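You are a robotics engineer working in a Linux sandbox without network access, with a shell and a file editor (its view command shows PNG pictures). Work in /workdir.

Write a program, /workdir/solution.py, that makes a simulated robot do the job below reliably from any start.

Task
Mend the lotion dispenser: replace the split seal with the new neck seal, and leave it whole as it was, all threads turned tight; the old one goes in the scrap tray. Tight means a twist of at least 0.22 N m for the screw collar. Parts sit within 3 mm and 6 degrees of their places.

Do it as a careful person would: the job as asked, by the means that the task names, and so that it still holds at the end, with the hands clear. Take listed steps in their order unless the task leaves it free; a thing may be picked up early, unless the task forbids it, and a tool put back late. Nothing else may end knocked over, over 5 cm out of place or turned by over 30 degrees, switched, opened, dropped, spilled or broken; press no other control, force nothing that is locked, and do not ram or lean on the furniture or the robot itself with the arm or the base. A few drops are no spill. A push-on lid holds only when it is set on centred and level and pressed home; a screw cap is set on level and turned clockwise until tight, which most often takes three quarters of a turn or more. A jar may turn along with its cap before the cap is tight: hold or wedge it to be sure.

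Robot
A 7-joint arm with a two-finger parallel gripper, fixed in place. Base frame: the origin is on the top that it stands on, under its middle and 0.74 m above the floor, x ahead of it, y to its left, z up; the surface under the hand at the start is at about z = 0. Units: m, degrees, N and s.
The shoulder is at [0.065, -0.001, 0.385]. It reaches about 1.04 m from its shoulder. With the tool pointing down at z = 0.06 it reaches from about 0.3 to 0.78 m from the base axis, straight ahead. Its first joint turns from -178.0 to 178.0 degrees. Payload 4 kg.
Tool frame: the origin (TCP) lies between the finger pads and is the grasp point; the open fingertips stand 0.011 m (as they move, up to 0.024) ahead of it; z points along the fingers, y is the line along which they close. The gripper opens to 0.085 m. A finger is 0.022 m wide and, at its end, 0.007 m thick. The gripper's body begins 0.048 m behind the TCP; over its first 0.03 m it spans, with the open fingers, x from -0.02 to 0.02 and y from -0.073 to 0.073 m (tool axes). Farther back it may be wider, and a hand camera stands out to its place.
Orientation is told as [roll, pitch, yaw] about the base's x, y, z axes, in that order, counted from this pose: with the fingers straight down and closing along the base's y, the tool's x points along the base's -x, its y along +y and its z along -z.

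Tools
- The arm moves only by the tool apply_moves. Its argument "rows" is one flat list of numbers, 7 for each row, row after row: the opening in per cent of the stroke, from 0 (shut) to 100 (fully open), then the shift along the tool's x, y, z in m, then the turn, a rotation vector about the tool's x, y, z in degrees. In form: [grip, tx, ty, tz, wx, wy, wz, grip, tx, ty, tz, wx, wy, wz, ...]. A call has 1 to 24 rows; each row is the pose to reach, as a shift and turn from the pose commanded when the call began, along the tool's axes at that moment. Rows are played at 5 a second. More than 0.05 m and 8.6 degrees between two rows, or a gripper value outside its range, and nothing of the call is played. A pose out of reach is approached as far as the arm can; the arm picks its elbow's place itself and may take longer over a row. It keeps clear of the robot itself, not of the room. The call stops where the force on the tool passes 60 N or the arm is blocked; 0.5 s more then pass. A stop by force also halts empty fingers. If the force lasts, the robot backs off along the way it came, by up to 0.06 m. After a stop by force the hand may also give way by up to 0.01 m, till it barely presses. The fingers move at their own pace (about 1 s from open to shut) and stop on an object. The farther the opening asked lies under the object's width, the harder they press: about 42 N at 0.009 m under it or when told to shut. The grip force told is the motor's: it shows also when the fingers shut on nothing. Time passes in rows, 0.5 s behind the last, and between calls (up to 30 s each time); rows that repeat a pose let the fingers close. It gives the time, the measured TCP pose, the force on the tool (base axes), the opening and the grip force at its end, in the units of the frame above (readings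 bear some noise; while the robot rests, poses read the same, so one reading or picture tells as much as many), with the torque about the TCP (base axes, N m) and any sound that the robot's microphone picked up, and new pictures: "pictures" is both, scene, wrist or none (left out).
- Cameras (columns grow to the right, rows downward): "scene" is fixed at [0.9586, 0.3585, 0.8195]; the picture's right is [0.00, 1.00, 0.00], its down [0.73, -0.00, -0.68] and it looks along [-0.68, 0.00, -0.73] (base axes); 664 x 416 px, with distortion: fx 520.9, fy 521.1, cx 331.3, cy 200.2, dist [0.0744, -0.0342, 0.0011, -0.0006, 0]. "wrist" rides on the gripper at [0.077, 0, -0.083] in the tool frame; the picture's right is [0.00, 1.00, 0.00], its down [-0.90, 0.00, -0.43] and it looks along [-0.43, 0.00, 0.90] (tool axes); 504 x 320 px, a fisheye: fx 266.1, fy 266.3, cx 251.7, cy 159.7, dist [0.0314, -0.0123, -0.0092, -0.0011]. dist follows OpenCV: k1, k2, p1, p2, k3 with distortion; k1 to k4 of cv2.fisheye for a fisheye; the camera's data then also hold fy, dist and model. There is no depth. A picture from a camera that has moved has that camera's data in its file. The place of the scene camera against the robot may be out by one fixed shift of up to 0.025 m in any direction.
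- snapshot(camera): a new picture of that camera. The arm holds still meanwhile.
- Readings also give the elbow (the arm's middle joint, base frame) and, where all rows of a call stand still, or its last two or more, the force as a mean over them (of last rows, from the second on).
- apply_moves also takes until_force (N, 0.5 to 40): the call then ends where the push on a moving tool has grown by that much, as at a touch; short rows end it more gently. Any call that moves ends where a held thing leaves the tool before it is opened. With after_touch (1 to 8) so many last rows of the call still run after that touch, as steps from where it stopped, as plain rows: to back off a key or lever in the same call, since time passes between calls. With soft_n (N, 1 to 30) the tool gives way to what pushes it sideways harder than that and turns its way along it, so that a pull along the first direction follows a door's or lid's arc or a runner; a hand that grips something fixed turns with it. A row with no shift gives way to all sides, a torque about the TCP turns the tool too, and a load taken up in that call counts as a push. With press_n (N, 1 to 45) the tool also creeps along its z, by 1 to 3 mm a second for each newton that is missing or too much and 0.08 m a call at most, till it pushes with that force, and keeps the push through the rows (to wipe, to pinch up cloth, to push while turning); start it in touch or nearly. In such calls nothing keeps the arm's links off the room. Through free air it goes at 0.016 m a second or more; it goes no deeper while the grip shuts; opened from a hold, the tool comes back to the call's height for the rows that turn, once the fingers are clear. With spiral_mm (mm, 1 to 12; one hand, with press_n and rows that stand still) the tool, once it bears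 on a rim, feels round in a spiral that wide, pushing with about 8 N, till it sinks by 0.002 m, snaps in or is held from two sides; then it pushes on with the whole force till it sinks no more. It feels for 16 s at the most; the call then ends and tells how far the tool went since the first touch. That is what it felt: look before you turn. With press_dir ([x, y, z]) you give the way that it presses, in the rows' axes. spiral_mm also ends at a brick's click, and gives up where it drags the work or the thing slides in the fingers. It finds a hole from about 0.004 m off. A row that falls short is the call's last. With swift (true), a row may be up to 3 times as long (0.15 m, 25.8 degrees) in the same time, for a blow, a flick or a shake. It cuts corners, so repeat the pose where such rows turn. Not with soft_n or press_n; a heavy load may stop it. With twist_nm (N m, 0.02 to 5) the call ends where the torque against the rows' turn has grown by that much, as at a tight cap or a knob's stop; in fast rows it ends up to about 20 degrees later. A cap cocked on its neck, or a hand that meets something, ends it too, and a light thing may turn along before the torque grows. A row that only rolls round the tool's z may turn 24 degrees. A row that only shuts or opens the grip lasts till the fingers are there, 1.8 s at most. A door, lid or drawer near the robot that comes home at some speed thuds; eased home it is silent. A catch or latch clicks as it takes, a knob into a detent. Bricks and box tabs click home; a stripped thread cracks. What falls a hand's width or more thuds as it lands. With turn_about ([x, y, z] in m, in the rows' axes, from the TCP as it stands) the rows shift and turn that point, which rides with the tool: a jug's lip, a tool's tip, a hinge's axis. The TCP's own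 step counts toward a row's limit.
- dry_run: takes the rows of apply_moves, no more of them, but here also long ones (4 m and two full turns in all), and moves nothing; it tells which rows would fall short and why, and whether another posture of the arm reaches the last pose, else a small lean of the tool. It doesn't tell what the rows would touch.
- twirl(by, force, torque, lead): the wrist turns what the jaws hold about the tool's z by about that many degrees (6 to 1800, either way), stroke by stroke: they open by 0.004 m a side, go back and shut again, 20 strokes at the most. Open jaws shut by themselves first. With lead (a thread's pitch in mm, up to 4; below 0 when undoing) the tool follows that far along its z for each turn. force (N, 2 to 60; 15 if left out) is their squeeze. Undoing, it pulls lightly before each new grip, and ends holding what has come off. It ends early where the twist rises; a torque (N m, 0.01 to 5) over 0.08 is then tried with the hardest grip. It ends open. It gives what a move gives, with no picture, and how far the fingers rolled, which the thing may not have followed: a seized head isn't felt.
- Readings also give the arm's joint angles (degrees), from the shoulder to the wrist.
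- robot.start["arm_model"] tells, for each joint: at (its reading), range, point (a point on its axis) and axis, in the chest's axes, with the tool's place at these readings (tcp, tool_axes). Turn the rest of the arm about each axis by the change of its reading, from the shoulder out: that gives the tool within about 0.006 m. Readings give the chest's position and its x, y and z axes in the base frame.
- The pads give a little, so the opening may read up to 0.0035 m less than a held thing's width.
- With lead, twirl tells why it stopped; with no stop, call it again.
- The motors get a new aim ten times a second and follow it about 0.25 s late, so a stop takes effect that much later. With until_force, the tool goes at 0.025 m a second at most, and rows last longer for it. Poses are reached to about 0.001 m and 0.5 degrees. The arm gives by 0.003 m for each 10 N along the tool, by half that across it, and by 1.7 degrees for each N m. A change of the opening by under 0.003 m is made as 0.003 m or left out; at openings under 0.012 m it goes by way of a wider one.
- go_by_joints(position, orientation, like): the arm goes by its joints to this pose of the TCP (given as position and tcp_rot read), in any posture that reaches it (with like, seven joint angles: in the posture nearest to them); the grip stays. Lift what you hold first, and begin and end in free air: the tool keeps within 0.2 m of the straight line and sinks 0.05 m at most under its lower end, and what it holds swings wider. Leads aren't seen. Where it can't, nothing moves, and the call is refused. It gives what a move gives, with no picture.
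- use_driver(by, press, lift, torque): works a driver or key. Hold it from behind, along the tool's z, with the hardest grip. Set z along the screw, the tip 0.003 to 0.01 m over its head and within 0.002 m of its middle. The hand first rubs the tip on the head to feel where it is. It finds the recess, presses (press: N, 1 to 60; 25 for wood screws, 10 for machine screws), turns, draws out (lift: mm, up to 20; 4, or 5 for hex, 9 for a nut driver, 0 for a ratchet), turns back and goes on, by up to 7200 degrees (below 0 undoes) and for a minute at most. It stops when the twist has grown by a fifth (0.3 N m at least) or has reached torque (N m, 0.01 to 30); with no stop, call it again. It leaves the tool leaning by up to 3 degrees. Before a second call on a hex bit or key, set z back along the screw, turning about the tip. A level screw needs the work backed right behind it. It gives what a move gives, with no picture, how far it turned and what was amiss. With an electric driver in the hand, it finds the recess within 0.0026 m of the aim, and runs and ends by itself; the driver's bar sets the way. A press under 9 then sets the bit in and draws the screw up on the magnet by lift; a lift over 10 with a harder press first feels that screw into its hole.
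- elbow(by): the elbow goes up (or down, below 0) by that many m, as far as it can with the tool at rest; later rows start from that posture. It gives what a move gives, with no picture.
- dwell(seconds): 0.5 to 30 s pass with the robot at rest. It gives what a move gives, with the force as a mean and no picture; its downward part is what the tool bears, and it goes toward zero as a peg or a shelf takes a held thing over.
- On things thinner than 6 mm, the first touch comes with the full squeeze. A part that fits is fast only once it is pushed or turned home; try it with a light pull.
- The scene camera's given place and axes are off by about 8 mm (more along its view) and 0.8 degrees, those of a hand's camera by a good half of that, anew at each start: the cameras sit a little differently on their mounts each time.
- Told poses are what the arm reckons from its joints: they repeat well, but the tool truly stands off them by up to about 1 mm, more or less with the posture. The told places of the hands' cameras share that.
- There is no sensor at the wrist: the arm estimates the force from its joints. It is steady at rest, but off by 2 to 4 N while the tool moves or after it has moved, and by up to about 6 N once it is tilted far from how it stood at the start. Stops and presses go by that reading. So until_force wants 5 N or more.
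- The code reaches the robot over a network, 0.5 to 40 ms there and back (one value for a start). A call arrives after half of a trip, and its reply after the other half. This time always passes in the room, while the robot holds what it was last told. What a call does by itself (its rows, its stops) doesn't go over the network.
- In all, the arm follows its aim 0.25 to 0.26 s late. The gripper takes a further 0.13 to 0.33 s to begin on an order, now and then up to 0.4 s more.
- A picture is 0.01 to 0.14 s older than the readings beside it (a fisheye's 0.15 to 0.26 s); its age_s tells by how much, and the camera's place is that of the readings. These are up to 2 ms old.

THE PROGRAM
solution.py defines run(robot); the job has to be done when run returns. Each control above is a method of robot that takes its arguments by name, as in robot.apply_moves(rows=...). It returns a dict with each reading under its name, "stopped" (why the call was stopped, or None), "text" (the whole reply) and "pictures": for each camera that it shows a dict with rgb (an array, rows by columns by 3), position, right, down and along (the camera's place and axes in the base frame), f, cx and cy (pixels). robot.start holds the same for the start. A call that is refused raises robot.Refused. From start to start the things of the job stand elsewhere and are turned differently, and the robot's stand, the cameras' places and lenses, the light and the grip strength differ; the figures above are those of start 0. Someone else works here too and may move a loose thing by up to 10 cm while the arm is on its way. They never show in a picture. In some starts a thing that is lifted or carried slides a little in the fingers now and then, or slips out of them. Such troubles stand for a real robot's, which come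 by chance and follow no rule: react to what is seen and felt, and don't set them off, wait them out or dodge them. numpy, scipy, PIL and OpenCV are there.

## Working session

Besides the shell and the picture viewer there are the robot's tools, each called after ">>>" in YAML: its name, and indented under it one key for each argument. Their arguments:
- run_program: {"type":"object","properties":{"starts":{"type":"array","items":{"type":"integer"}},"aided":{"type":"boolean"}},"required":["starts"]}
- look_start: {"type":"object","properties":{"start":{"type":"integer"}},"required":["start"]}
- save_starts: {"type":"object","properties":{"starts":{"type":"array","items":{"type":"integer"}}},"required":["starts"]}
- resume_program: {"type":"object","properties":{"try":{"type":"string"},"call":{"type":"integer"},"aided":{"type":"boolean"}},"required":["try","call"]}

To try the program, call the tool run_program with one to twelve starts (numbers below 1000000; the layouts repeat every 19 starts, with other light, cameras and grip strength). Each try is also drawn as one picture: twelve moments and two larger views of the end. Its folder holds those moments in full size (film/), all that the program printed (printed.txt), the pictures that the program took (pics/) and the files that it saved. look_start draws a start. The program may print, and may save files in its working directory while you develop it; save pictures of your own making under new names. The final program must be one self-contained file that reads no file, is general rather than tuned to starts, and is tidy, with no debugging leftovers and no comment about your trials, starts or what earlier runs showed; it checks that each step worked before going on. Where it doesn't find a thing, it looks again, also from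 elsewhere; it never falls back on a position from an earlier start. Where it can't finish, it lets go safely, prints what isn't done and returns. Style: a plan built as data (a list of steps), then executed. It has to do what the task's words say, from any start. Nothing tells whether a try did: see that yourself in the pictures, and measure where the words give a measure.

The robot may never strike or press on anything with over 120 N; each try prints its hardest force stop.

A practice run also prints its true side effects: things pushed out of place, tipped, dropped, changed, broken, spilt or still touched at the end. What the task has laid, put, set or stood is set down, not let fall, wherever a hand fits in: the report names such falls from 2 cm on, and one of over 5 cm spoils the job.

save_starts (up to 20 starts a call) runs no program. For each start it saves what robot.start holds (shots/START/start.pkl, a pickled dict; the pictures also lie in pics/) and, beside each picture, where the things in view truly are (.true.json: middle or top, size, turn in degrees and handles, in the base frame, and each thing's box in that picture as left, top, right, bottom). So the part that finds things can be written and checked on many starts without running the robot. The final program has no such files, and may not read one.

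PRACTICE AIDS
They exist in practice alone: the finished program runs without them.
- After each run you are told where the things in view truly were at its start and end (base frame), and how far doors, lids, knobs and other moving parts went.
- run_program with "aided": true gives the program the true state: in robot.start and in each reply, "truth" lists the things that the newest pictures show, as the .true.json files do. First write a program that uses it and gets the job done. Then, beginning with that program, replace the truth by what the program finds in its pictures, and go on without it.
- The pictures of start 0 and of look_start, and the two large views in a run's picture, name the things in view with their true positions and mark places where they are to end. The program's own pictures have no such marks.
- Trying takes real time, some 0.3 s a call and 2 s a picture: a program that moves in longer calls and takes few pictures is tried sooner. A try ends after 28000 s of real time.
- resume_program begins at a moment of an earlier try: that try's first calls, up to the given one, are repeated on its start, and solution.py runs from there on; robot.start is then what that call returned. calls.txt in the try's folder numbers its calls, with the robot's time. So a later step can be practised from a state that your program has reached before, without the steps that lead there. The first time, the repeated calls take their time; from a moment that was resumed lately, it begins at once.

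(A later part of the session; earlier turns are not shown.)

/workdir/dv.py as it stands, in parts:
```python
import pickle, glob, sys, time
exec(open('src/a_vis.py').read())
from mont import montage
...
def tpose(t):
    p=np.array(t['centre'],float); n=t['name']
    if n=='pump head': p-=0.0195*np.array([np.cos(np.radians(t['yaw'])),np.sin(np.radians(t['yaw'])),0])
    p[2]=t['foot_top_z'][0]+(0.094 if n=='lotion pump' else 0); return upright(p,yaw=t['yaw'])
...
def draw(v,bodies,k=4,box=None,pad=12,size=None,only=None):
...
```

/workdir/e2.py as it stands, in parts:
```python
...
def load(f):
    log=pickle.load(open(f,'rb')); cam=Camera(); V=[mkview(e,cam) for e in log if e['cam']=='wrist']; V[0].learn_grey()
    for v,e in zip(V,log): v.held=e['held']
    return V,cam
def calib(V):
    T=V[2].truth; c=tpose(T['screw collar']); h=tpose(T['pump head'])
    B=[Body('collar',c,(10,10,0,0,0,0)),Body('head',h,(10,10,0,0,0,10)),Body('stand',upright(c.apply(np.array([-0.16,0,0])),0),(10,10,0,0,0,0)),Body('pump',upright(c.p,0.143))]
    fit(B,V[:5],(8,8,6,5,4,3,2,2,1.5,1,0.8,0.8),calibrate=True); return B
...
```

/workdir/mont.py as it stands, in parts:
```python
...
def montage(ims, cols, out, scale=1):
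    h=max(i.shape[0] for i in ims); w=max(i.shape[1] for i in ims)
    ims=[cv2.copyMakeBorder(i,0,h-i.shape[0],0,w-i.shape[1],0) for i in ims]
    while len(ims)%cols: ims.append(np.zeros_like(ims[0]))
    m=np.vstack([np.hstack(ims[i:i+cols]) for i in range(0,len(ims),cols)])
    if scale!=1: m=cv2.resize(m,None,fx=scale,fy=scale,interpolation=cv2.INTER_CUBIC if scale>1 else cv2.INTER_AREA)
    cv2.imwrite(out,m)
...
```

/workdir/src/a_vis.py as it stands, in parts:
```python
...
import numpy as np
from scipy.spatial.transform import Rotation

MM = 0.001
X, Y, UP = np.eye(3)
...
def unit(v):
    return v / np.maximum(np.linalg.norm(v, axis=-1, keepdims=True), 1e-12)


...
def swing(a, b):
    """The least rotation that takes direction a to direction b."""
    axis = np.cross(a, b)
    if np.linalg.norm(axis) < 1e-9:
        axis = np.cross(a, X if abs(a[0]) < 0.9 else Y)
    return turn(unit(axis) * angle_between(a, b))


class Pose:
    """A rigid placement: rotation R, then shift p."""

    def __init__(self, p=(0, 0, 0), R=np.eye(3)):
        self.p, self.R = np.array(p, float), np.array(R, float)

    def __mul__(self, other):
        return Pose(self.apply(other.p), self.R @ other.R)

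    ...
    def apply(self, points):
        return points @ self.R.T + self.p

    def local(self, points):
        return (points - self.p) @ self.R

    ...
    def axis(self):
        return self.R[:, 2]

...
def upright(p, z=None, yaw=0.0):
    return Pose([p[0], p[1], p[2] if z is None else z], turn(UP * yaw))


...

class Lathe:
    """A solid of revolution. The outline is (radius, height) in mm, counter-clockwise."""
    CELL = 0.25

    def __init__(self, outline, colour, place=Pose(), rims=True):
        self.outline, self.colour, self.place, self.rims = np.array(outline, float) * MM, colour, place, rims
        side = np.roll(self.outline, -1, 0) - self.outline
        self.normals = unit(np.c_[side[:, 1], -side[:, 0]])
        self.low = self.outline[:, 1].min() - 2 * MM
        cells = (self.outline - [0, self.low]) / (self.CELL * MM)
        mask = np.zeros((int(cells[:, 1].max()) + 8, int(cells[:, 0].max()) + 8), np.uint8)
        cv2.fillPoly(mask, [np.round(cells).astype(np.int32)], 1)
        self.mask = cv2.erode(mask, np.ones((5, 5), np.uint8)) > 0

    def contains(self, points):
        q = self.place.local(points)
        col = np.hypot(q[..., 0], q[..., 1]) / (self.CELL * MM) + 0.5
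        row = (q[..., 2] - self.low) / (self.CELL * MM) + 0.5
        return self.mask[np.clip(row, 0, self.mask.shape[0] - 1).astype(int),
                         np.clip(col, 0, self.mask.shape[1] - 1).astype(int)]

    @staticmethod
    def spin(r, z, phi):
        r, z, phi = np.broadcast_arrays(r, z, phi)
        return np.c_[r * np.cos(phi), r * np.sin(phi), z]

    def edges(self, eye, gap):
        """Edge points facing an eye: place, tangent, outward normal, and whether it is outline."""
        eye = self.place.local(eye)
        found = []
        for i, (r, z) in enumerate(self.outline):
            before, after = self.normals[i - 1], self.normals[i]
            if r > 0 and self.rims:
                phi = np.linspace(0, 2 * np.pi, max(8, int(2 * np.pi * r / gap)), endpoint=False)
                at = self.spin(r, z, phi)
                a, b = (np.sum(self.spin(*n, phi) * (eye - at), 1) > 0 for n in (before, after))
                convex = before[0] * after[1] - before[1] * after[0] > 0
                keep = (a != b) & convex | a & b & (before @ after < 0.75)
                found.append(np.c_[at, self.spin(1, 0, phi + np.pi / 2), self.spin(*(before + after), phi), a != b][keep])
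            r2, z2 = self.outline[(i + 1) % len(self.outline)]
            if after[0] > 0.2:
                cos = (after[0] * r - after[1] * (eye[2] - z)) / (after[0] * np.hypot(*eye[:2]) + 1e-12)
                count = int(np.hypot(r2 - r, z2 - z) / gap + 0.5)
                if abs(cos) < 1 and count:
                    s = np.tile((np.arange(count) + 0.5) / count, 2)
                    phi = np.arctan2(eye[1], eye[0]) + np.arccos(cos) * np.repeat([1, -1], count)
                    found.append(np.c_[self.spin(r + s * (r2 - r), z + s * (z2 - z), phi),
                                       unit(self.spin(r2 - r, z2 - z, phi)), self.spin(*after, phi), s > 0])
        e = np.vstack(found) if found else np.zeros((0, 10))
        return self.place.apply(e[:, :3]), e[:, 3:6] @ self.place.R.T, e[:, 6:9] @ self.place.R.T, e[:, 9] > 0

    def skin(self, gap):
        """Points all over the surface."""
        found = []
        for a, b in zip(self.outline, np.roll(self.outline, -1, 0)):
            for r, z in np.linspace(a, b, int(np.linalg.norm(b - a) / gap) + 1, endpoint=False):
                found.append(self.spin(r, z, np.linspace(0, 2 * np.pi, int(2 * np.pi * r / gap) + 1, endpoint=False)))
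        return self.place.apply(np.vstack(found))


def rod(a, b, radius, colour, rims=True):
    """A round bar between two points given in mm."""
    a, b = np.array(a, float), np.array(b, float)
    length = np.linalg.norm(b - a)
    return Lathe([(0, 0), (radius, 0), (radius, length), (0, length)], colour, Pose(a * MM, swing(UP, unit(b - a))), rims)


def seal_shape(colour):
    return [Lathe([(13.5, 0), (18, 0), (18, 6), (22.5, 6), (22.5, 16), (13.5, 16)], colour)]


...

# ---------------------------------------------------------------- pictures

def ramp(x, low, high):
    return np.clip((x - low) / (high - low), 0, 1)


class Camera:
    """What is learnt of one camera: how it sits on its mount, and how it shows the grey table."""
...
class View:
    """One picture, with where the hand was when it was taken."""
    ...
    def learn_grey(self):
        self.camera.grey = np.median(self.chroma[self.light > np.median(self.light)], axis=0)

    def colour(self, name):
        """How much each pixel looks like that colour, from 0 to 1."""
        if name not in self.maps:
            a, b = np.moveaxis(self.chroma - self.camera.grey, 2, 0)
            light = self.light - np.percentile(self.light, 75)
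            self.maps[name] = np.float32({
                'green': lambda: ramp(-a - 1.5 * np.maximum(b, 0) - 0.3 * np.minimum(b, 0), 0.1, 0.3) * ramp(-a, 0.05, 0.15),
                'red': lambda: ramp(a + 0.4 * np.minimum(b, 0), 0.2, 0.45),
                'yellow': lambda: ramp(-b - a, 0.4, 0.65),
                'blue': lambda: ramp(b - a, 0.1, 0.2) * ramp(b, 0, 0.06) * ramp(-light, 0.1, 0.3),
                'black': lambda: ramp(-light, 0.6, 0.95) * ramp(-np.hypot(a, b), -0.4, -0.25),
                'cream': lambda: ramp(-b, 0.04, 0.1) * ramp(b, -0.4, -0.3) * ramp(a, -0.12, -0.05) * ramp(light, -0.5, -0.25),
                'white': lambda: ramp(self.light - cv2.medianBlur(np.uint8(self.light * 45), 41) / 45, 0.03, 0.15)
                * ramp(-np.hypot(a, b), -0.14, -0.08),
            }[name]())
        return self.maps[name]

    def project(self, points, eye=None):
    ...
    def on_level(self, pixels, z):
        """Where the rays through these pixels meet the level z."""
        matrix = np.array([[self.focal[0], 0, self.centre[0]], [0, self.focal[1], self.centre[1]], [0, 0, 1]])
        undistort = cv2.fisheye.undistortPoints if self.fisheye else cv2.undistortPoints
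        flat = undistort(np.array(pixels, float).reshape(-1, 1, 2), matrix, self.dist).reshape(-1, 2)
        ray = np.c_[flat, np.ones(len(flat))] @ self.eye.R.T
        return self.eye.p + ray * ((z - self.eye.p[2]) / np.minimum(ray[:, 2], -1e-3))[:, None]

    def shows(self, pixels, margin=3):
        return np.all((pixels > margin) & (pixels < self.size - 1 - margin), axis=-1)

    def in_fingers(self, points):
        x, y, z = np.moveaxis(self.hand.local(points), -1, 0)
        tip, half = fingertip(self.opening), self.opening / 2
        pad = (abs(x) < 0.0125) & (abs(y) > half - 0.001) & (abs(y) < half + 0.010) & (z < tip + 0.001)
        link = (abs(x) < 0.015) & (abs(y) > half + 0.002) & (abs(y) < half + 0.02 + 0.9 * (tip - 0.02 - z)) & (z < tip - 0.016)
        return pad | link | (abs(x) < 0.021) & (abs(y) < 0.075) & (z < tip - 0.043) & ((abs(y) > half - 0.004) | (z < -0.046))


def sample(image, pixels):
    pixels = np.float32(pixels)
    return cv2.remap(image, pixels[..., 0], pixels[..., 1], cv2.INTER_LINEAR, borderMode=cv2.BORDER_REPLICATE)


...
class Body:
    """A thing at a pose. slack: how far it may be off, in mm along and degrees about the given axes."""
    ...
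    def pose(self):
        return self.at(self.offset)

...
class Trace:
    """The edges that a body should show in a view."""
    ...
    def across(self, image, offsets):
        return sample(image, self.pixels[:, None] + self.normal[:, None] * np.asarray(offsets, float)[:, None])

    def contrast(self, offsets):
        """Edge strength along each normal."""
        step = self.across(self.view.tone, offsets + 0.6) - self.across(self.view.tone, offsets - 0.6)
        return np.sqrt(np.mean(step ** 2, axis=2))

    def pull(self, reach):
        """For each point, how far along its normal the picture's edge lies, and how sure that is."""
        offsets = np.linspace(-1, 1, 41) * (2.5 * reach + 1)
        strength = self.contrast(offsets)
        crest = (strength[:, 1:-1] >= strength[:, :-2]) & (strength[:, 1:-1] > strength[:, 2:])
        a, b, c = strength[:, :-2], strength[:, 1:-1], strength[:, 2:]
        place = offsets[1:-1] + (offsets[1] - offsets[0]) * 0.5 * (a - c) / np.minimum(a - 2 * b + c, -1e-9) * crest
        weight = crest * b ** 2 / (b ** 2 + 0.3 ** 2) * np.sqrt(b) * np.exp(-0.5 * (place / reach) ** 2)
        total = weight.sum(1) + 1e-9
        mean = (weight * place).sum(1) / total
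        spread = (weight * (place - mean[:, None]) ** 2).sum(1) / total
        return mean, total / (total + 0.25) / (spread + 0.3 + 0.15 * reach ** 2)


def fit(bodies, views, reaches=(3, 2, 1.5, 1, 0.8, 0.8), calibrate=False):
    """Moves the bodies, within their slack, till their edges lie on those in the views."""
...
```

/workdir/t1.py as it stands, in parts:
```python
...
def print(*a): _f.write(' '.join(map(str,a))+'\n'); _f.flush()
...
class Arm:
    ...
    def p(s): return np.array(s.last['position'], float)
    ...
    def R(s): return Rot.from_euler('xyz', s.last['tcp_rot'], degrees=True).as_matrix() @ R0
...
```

```bash
cd /workdir && python3 - <<'E'
s=open('src/a_vis.py').read()
old=s[s.index("class Lathe:"):s.index("def rod(")]
new='''class Lathe:
    """A solid of revolution, or one spread out into a rounded block.
    The outline is (radius, height) in mm, counter-clockwise."""
    CELL = 0.25 * MM

    def __init__(self, outline, colour, place=Pose(), spread=(0, 0), rims=True):
        self.outline, self.spread = np.array(outline, float) * MM, np.array(spread, float) * MM
        self.colour, self.place, self.rims = colour, place, rims
        side = np.roll(self.outline, -1, 0) - self.outline
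        self.normals = unit(np.c_[side[:, 1], -side[:, 0]])
        self.low = self.outline[:, 1].min() - 2 * MM
        cells = (self.outline - [0, self.low]) / self.CELL
        mask = np.zeros((int(cells[:, 1].max()) + 8, int(cells[:, 0].max()) + 8), np.uint8)
        cv2.fillPoly(mask, [np.round(cells).astype(np.int32)], 1)
        self.mask = cv2.erode(mask, np.ones((5, 5), np.uint8)) > 0

    def contains(self, points):
        q = self.place.local(points)
        flat = np.maximum(abs(q[..., :2]) - self.spread, 0)
        column, row = np.hypot(flat[..., 0], flat[..., 1]) / self.CELL, (q[..., 2] - self.low) / self.CELL
        return self.mask[np.clip(row + 0.5, 0, self.mask.shape[0] - 1).astype(int),
                         np.clip(column + 0.5, 0, self.mask.shape[1] - 1).astype(int)]

    def around(self, r, z, gap):
        """Points on the rim (r, z), and the direction in which each faces."""
        a, b = self.spread
        knots = np.cumsum([0] + [2 * b, np.pi * r / 2, 2 * a, np.pi * r / 2] * 2)
        s = np.linspace(0, knots[-1], max(8, int(knots[-1] / gap)), endpoint=False)
        phi = np.interp(s, knots, np.array([0, 0, 1, 1, 2, 2, 3, 3, 4]) * np.pi / 2)
        x = np.interp(s, knots, [a, a, a, -a, -a, -a, -a, a, a])
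        y = np.interp(s, knots, [-b, b, b, b, b, -b, -b, -b, -b])
        return spin(r, z, phi) + np.c_[x, y, 0 * s], phi

    def edges(self, eye, gap):
        """Edge points facing an eye: place, tangent, outward normal, and whether it is outline."""
        eye = self.place.local(eye)
        found = [np.zeros((0, 10))]
        for i, (r, z) in enumerate(self.outline):
            before, after = self.normals[i - 1], self.normals[i]
            if r > 0 and self.rims:
                at, phi = self.around(r, z, gap)
                a, b = (np.sum(spin(*n, phi) * (eye - at), 1) > 0 for n in (before, after))
                convex = before[0] * after[1] > before[1] * after[0]
                keep = (a != b) & convex | a & b & (before @ after < 0.7)
                found.append(np.c_[at, spin(1, 0, phi + np.pi / 2), spin(*(before + after), phi), a != b][keep])
            r2, z2 = self.outline[(i + 1) % len(self.outline)]
            if after[0] > 0.2 and not self.spread.any():
                cos = (after[0] * r - after[1] * (eye[2] - z)) / (after[0] * np.hypot(*eye[:2]) + 1e-12)
                count = int(np.hypot(r2 - r, z2 - z) / gap + 0.5)
                if abs(cos) < 1 and count:
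                    s = np.tile((np.arange(count) + 0.5) / count, 2)
                    phi = np.arctan2(eye[1], eye[0]) + np.arccos(cos) * np.repeat([1, -1], count)
                    found.append(np.c_[spin(r + s * (r2 - r), z + s * (z2 - z), phi),
                                       unit(spin(r2 - r, z2 - z, phi)), spin(*after, phi), s > 0])
        e = np.vstack(found)
        return self.place.apply(e[:, :3]), e[:, 3:6] @ self.place.R.T, e[:, 6:9] @ self.place.R.T, e[:, 9] > 0

    def skin(self, gap):
        """Points all over the surface."""
        rims = [np.linspace(a, b, int(np.linalg.norm(b - a) / gap) + 1, endpoint=False)
                for a, b in zip(self.outline, np.roll(self.outline, -1, 0))]
        lids = [np.c_[np.mgrid[-self.spread[0]:self.spread[0]:gap, -self.spread[1]:self.spread[1]:gap].reshape(2, -1).T]
                for _ in [0]][0]
        lid = np.c_[lids, np.full(len(lids), self.outline[self.outline[:, 0] == 0, 1].max(initial=0))]
        return self.place.apply(np.vstack([self.around(r, z, gap)[0] for r, z in np.vstack(rims)] + [lid]))


'''
new=new.replace('''        lids = [np.c_[np.mgrid[-self.spread[0]:self.spread[0]:gap, -self.spread[1]:self.spread[1]:gap].reshape(2, -1).T]
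                for _ in [0]][0]
        lid = np.c_[lids, np.full(len(lids), self.outline[self.outline[:, 0] == 0, 1].max(initial=0))]
''','''        (a, b), top = self.spread, self.outline[self.outline[:, 0] == 0, 1].max(initial=0)
        lid = np.mgrid[-a:a:gap, -b:b:gap, 0:1].reshape(3, -1).T + top * UP
''')
s=s.replace(old,new)
s=s.replace('''class Pose:''','''def spin(r, z, phi):
    """Points at radius r and height z, turned by phi (radians) about the z axis."""
    r, z, phi = np.broadcast_arrays(r, z, phi)
    return np.c_[r * np.cos(phi), r * np.sin(phi), z]


class Pose:''')
s=s.replace("return Lathe([(0, 0), (radius, 0), (radius, length), (0, length)], colour, Pose(a * MM, swing(UP, unit(b - a))), rims)",
"place = Pose(a * MM, swing(UP, unit(b - a)))\n    return Lathe([(0, 0), (radius, 0), (radius, length), (0, length)], colour, place, rims=rims)")
old=s[s.index("def seal_shape"):s.index("# ---------------------------------------------------------------- pictures")]
new='''SEAL = [(13.9, 0), (18, 0), (18, 6), (22.7, 6), (22.7, 16), (13.9, 16)]
SHAPES = {
    'head': [Lathe([(0, 12), (4.8, 12), (4.8, 0), (13, 0), (13, 20), (11.7, 22), (0, 22)], 'green'),
             rod((10, 0, 16), (43, 0, 16), 4, 'green', rims=False), rod((43, 0, 16), (50.5, 0, 11), 4, 'green')],
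    'collar': [Lathe([(24, 0), (28, 0), (28.2, 28.3), (12, 28.3), (12, 26), (24, 26)], 'green')],
    'pump': [Lathe([(0, -94), (3, -94), (3, -45), (12, -30), (12, 0), (22, 0), (22, 3), (11, 3), (11, 27),
                    (7.5, 27), (7.5, 35), (4.7, 35), (4.7, 47.3), (0, 47.3)], 'white')],
    'old seal': [Lathe(SEAL, 'black')],
    'new seal': [Lathe(SEAL, 'red')],
    'stand': [Lathe([(0, 0), (34.5, 0), (34.5, 4), (20, 4), (20, 102), (14, 102), (14, 4), (0, 4)], 'blue')],
    'neck': [Lathe([(19, 110), (23, 110), (23, 133), (19, 133)], 'cream')],
    'bottle': [Lathe([(0, 5), (20, 5), (20, 95), (18.5, 103), (14, 109), (8, 113.5), (0, 115)], 'cream', spread=(45, 35))],
    'nest': [Lathe([(1, 0), (13, 0), (13, 20), (1, 20)], 'blue', spread=(66, 56))],
    'tray': [Lathe([(0, 0), (10, 0), (10, 22), (7, 22), (7, 4), (0, 4)], 'yellow', spread=(45, 35))],
}


'''
s=s.replace(old,new)
s=s.replace("'yellow': lambda: ramp(-b - a, 0.4, 0.65),","'yellow': lambda: ramp(-b, 0.42, 0.62) * ramp(a, 0, 0.08) * ramp(-a - 0.5 * b, -0.1, 0.05),")
open('src/a_vis.py','w').write(s)
E
cat > e5.py <<'E'
from e2 import *
CELL=0.005; g=np.arange(-0.9,0.9,CELL); cells=np.stack(list(np.meshgrid(g,g))+[np.zeros((len(g),len(g)))],-1)
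def plain(v):
    tone=cv2.GaussianBlur(v.light,(0,0),0.8)
    slope=np.hypot(cv2.Sobel(tone,cv2.CV_32F,1,0),cv2.Sobel(tone,cv2.CV_32F,0,1))/8
    m=(np.linalg.norm(cv2.GaussianBlur(v.chroma,(0,0),1.5)-v.camera.grey,axis=2)<0.08)&(slope<0.025)&(v.light>np.percentile(v.light,75)-0.8)
    m=cv2.morphologyEx(np.uint8(m),cv2.MORPH_OPEN,cv2.getStructuringElement(cv2.MORPH_ELLIPSE,(11,11)))
    n,lab,st,_=cv2.connectedComponentsWithStats(m,connectivity=4)
    return np.float32(((st[:,4]>6000)&(np.arange(n)>0))[lab])
ims=[];ims2=[]
for f in sorted(glob.glob('runs/01[56]_start*/log.pkl')):
    V,cam=load(f); B=calib(V); free=np.zeros(cells.shape[:2])
    for v in V[:5]:
        px=v.project(cells); free+=(sample(plain(v),px)>0.5)*v.shows(px,0)
    im=np.uint8(np.dstack([np.minimum(free,1)*100+free*30]*3))[::-1]; ims.append(im[20:290,130:].copy())
    if len(ims2)<4:
        c=tpose(V[2].truth['screw collar']); T=V[0].truth
        bb=[Body('bottle',upright(B[0].pose.p,0,c.yaw),(1,1,0,0,0,3)),Body('nest',upright(B[0].pose.p,0,c.yaw),(1,1,0,0,0,3))]
        for v in V[:4]:
            if 'scrap' in v.truth: t=v.truth['scrap']
        bb.append(Body('tray',upright(t['top'],0,t['yaw']),(5,5,0,0,0,3)))
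        BB=[Body(b.name,b.pose) for b in B]+bb; fit(BB,V[:5]); print([np.round(b.offset[[0,1,5]],2) for b in bb])
        ims2+=[draw(V[1],BB,size=(400,400),only=['bottle','nest']),draw(V[3],BB,size=(400,400),only=['tray'])]
montage(ims,6,'v/a.png'); montage(ims2,4,'v/m.png')
E
python3 e5.py
```

```text
[array([-0.17,  0.26, -0.29]), array([-0.34, -0.15,  0.06]), array([2.22, 0.99, 0.25])]
[array([ 0.7 ,  0.32, -1.06]), array([ 0.37,  0.46, -0.81]), array([ 4.66, -0.19, -0.81])]
```

View /workdir/v/a.png

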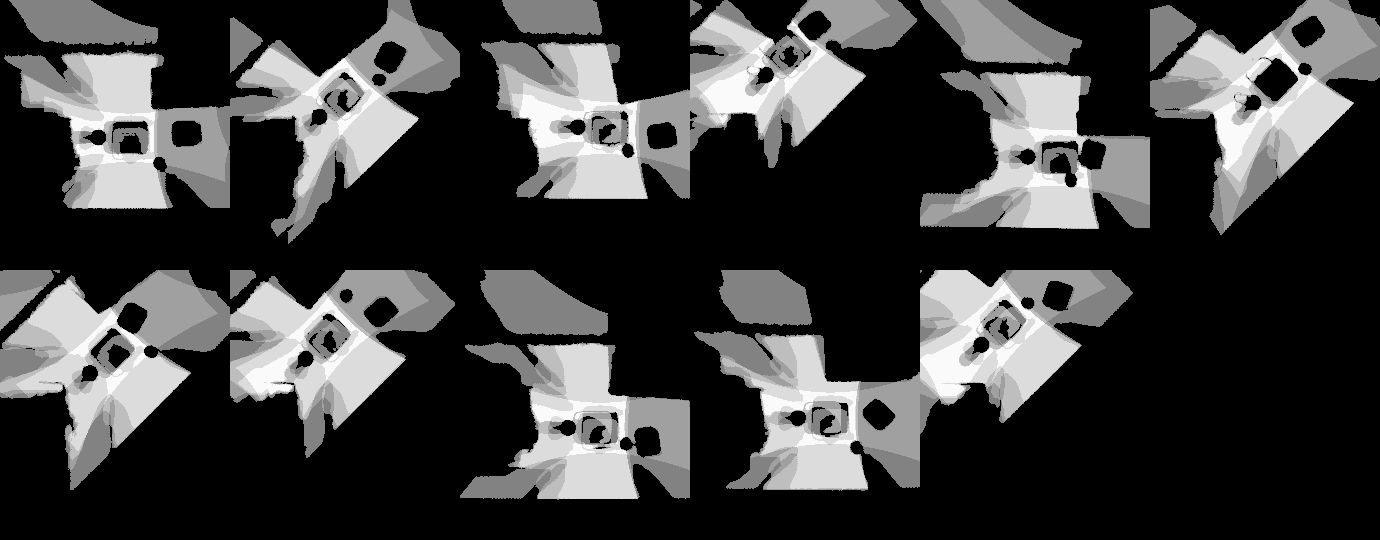

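View /workdir/v/m.png

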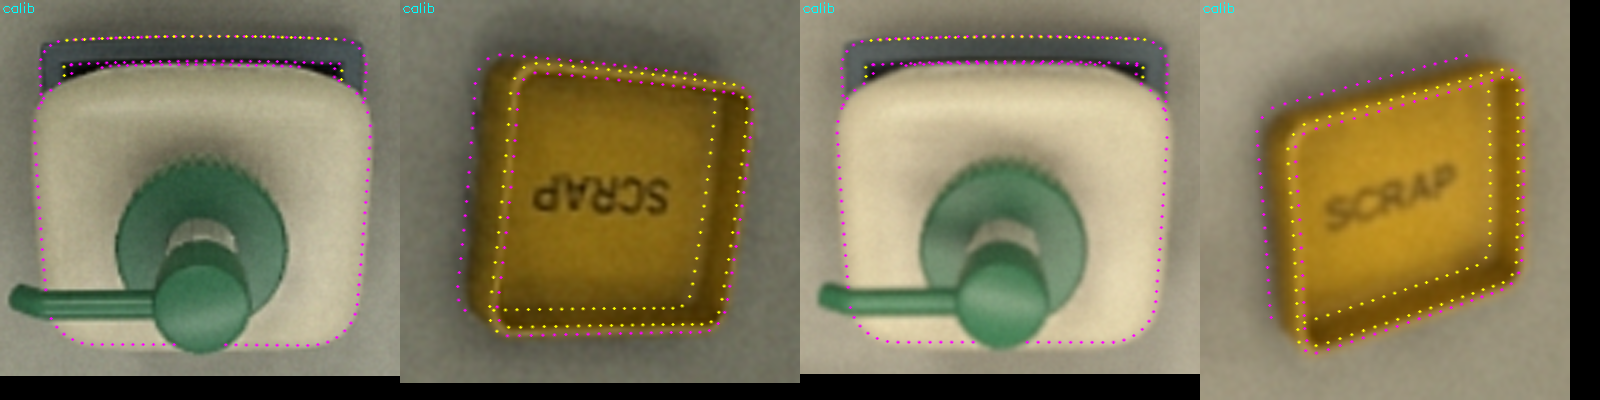

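```bash
cd /workdir && python3 - <<'E'
s=open('src/a_vis.py').read()
s=s.replace("from scipy.spatial.transform import Rotation","from scipy.spatial import cKDTree\nfrom scipy.spatial.transform import Rotation")
s=s.replace("'tray': [Lathe([(0, 0), (10, 0), (10, 22), (7, 22), (7, 4), (0, 4)], 'yellow', spread=(45, 35))],",
"'tray': [Lathe([(0, 0), (9, 0), (12, 22), (9.5, 22), (7, 4), (0, 4)], 'yellow', spread=(43, 33))],")
s=s.replace("'nest': [Lathe([(1, 0), (13, 0), (13, 20), (1, 20)], 'blue', spread=(66, 56))],","'nest': [Lathe([(1, 0), (12, 0), (12, 20), (1, 20)], 'blue', spread=(67, 57))],")
s=s.replace('''        weight = crest * b ** 2 / (b ** 2 + 0.3 ** 2) * np.sqrt(b) * np.exp(-0.5 * (place / reach) ** 2)
''','''        weight = crest * b ** 2 / (b ** 2 + 0.3 ** 2) * np.sqrt(b) * np.exp(-0.5 * (place / reach) ** 2)
        weight *= 0.1 + 0.9 * self.coloured(offsets[1:-1])
''')
s=s.replace('''    def pull(self, reach):''','''    def coloured(self, offsets):
        """Whether the body's colour lies just inside each place on its outline."""
        colour = self.body.shape[0].colour
        if colour in ('white', 'cream'):
            return np.ones((len(self.at), len(offsets)))
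        return np.where(self.outline[:, None], self.across(self.view.colour(colour), offsets - 2), 1)

    def score(self):
        """The share of the outline that the picture bears out."""
        if self.outline.sum() < 8:
            return 0.0
        strength = self.contrast(np.arange(-3, 3.1, 0.5))
        near = strength[:, 4:9].max(1)
        sharp = ramp(near, 0.1, 0.25) * ramp(near / (strength.max(1) + 1e-6), 0.6, 0.95)
        return float(np.mean((sharp * self.coloured(np.array([-0.5, 0.5])).max(1))[self.outline]))

    def pull(self, reach):''')
s+='''

def match(body, views, others=()):
    """How well a body is borne out, over the views that show enough of it."""
    traces = [Trace(view, body, others) for view in views]
    traces = [t for t in traces if t.share > 0.25]
    return np.average([t.score() for t in traces], weights=[t.share for t in traces]) if traces else 0.0


def best_fit(guesses, views, others=(), reaches=(4, 3, 2, 1.5, 1, 0.8, 0.8)):
    """Fits each guess and gives the best of them with its score."""
    for body in guesses:
        fit([body, *others], views, reaches)
    return max(((body, match(body, views, others)) for body in guesses), key=lambda pair: pair[1])


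def ring(radius, z, count=8):
    return spin(radius * MM, z * MM, np.arange(count) * 2 * np.pi / count)


# Colours that an upright thing shows (weight above 0) or does not show (below 0) around its axis.
PROBES = {
    'dispenser': [('green', 1, ring(18, 138)), ('green', 1, ring(6, 189)), ('green', -1, ring(48, 120)),
                  ('green', -1, ring(30, 215)), ('blue', 2, ring(78, 12, 16))],
    'stand': [('blue', 1, ring(27, 4)), ('blue', 1, ring(10, 45)), ('blue', 1, ring(17, 100)),
              ('blue', -1, ring(48, 0)), ('blue', -1, ring(33, 102))],
    'tray': [('yellow', 1, ring(38, 15, 12)), ('yellow', 1, ring(18, 4)), ('yellow', -2, ring(78, 10, 16))],
    'new seal': [('red', 2, ring(18, 14, 12)), ('red', -1, ring(3, 8)), ('red', -2, ring(33, 8, 12))],
}


def probe(name, views, places):
    """Ranks places on the table by how much they look like a thing in the views that show them."""
    total, count = 0, 0
    for view in views:
        middle = places + PROBES[name][0][2].mean(0)
        shown = view.shows(view.project(middle), 8)
        if view.hand is not None:
            ray = middle[:, None] + unit(view.eye.p - middle)[:, None] * (
                np.linalg.norm(view.eye.p - middle, axis=1)[:, None, None] - np.linspace(0.07, 0.15, 12)[:, None])
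            shown &= ~view.in_fingers(ray).any(1)
        count += shown
        for colour, weight, points in PROBES[name]:
            total += weight * shown * sample(view.colour(colour), view.project(places[:, None] + points)).mean(1)
    return total / np.maximum(count, 1) * (1 - 0.15 / np.maximum(count, 1))


def candidates(name, views, least):
    """Likely places of an upright thing, the likeliest first."""
    colour, _, points = PROBES[name][0]
    places = [np.zeros((0, 3))]
    for view in views:
        pixels = np.argwhere(view.colour(colour) > 0.5)[:, ::-1]
        if len(pixels):
            places.append(view.on_level(pixels, points[0, 2]) * [1, 1, 0])
    places = np.unique(np.round(np.vstack(places) / 0.004), axis=0)
    near = np.mgrid[-4:5:4, -4:5:4, 0:1].reshape(3, -1).T
    places = np.unique((places[:, None] + near).reshape(-1, 3), axis=0) * 0.004
    places = places[(np.linalg.norm(places, axis=1) < 1.0) & (np.linalg.norm(places, axis=1) > 0.15)]
    if not len(places):
        return []
    scores = np.concatenate([probe(name, views, part) for part in np.array_split(places, len(places) // 8000 + 1)])
    found = []
    while len(found) < 4 and scores.max() > least:
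        found.append(places[scores.argmax()])
        scores[np.linalg.norm(places - found[-1], axis=1) < 0.05] = -np.inf
    return found
'''
open('src/a_vis.py','w').write(s)
E
cat > e6.py <<'E'
from e2 import *
import json
out=[]
for s in range(19):
    st=pickle.load(open(f'shots/{s}/start.pkl','rb'))
    T={t['name']:t for t in json.load(open(f'shots/{s}/pics/000_scene.true.json'))['things']}
    cam=Camera(); v=View(st['pictures']['scene'],cam); v.learn_grey(); line=str(s)
    for n,tp in(('dispenser',T['screw collar']['centre']),('tray',T['scrap']['top']),('new seal',T['neck seal']['centre'])):
        c=candidates(n,[v],0.5)[:2]; line+=f'  {n[:4]} '+' '.join(f"{np.linalg.norm((p-tp)[:2])*1000:.0f}:{probe(n,[v],p[None])[0]:.2f}" for p in c)
    print(line)
for f in sorted(glob.glob('runs/01[56]_start*/log.pkl')):
    V,cam=load(f); T={}
    for v in V[:4]: T.update(v.truth)
    c=candidates('dispenser',V[:1],0.5)[:2]; line=f[5:16]+' disp '+' '.join(f"{np.linalg.norm((p-T['screw collar']['centre'])[:2])*1000:.0f}:{probe('dispenser',V[:1],p[None])[0]:.2f}" for p in c)
    B=calib(V); t0=time.time()
    for n,tp in(('stand',B[2].pose.p),('tray',T['scrap']['top']),('new seal',T['neck seal']['centre'])):
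        c=candidates(n,V[:4],0.5)[:2]; line+=f'  {n[:4]} '+' '.join(f"{np.linalg.norm((p-tp)[:2])*1000:.0f}:{probe(n,V[:4],p[None])[0]:.2f}" for p in c)
    print(line,[round(match(b,V[:5],B),2) for b in B[:3]],round(time.time()-t0,1))
E
python3 e6.py
```

```text
0  disp 10:1.94 580:1.37  tray 7:1.70 43:0.97  new  5:1.70 586:0.62
1  disp 16:1.86 567:1.13  tray 9:1.70 53:0.81  new  13:0.79
2  disp 35:2.09 673:1.38  tray 42:1.70 93:0.86  new  42:1.70 770:0.53
3  disp 19:1.98 544:1.57  tray 13:1.70 43:0.81  new  4:1.70 567:0.61
4  disp 32:2.13 581:1.28  tray 33:1.70 38:0.91  new  30:1.51 895:0.52
5  disp 19:1.96 536:1.37  tray 17:1.70 34:0.96  new  8:1.70 395:0.58
6  disp 30:1.88 492:1.02  tray 29:1.68 27:0.78  new  21:1.69 500:0.56
7  disp 4:1.89 601:1.60  tray 7:1.67 50:0.97  new  6:1.69 618:0.66
8  disp 22:2.12 30:1.04  tray 13:1.70 52:1.03  new  6:1.68
9  disp 4:1.94 562:1.27  tray 14:1.70 37:0.82  new  8:1.70
10  disp 15:2.05 569:1.26  tray 20:1.70 44:0.84  new  23:0.78 732:0.54
11  disp 30:2.00 603:1.25  tray 36:1.70 17:0.73  new  36:1.58 726:0.51
12  disp 20:1.92 572:1.06  tray 16:1.70 34:0.84  new  10:1.68 517:0.65
13  disp 28:2.02 598:1.60  tray 21:1.70 72:0.76  new  21:1.70 552:0.58
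14  disp 62:2.23 651:1.48  tray 49:1.70 97:1.03  new  55:1.29
15  disp 18:1.87 676:1.58  tray 21:1.70 30:0.88  new  13:1.70 472:0.59
16  disp 8:1.98 50:1.08  tray 30:1.70 22:1.03  new  19:1.70 461:0.58
17  disp 21:1.95 531:1.70  tray 7:1.70 58:0.98  new  15:1.58 438:0.51
18  disp 34:2.03 575:1.20  tray 33:1.70 46:0.94  new  32:1.66
015_start8/ disp 10:1.80  stan 2:2.44 435:1.64  tray 3:1.85 55:1.10  new  2:1.70 [np.float64(0.84), np.float64(0.86), np.float64(0.8)] 0.2
016_start0/ disp 7:1.77 131:0.64  stan 2:2.51 398:1.53  tray 9:1.85 61:0.92  new  6:1.85 [np.float64(0.86), np.float64(0.85), np.float64(0.73)] 0.3
016_start1/ disp 4:1.79 141:0.84  stan 3:2.46 50:0.90  tray 3:1.85 53:0.96  new  4:1.88 [np.float64(0.86), np.float64(0.87), np.float64(0.83)] 0.2
016_start12 disp 8:1.75 102:0.92  stan 2:2.49 53:0.84  tray 11:1.85 40:0.80  new  8:1.70 [np.float64(0.89), np.float64(0.77), np.float64(0.82)] 0.2
016_start13 disp 12:1.81 150:0.73  stan 1:2.49 489:1.05  tray 8:1.85 44:0.95  new  3:1.81 [np.float64(0.88), np.float64(0.86), np.float64(0.79)] 0.2
016_start2/ disp 13:1.79 178:0.57  stan 3:2.46 503:1.61  tray 5:1.85 54:1.07  new  1:1.85 [np.float64(0.86), np.float64(0.86), np.float64(0.59)] 0.2
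016_start3/ disp 1:1.74 181:0.66  stan 2:2.46 405:1.67  tray 2:1.85 49:1.11  new  4:1.81 [np.float64(0.86), np.float64(0.85), np.float64(0.74)] 0.2
016_start5/ disp 8:1.76 162:0.85  stan 3:2.47 384:1.56  tray 6:1.85 57:0.99  new  2:1.75 [np.float64(0.87), np.float64(0.8), np.float64(0.75)] 0.2
016_start6/ disp 6:1.71 174:0.59  stan 0:2.46 504:1.20  tray 9:1.85 43:0.87  new  3:1.79 [np.float64(0.85), np.float64(0.82), np.float64(0.8)] 0.2
016_start7/ disp 11:1.79  stan 2:2.46 481:1.16  tray 2:1.85 52:0.97  new  7:1.68 [np.float64(0.83), np.float64(0.84), np.float64(0.75)] 0.2
016_start9/ disp 4:1.74 182:0.78  stan 0:2.47 403:1.63  tray 5:1.85 50:1.11  new  3:1.85 [np.float64(0.87), np.float64(0.85), np.float64(0.81)] 0.2
```

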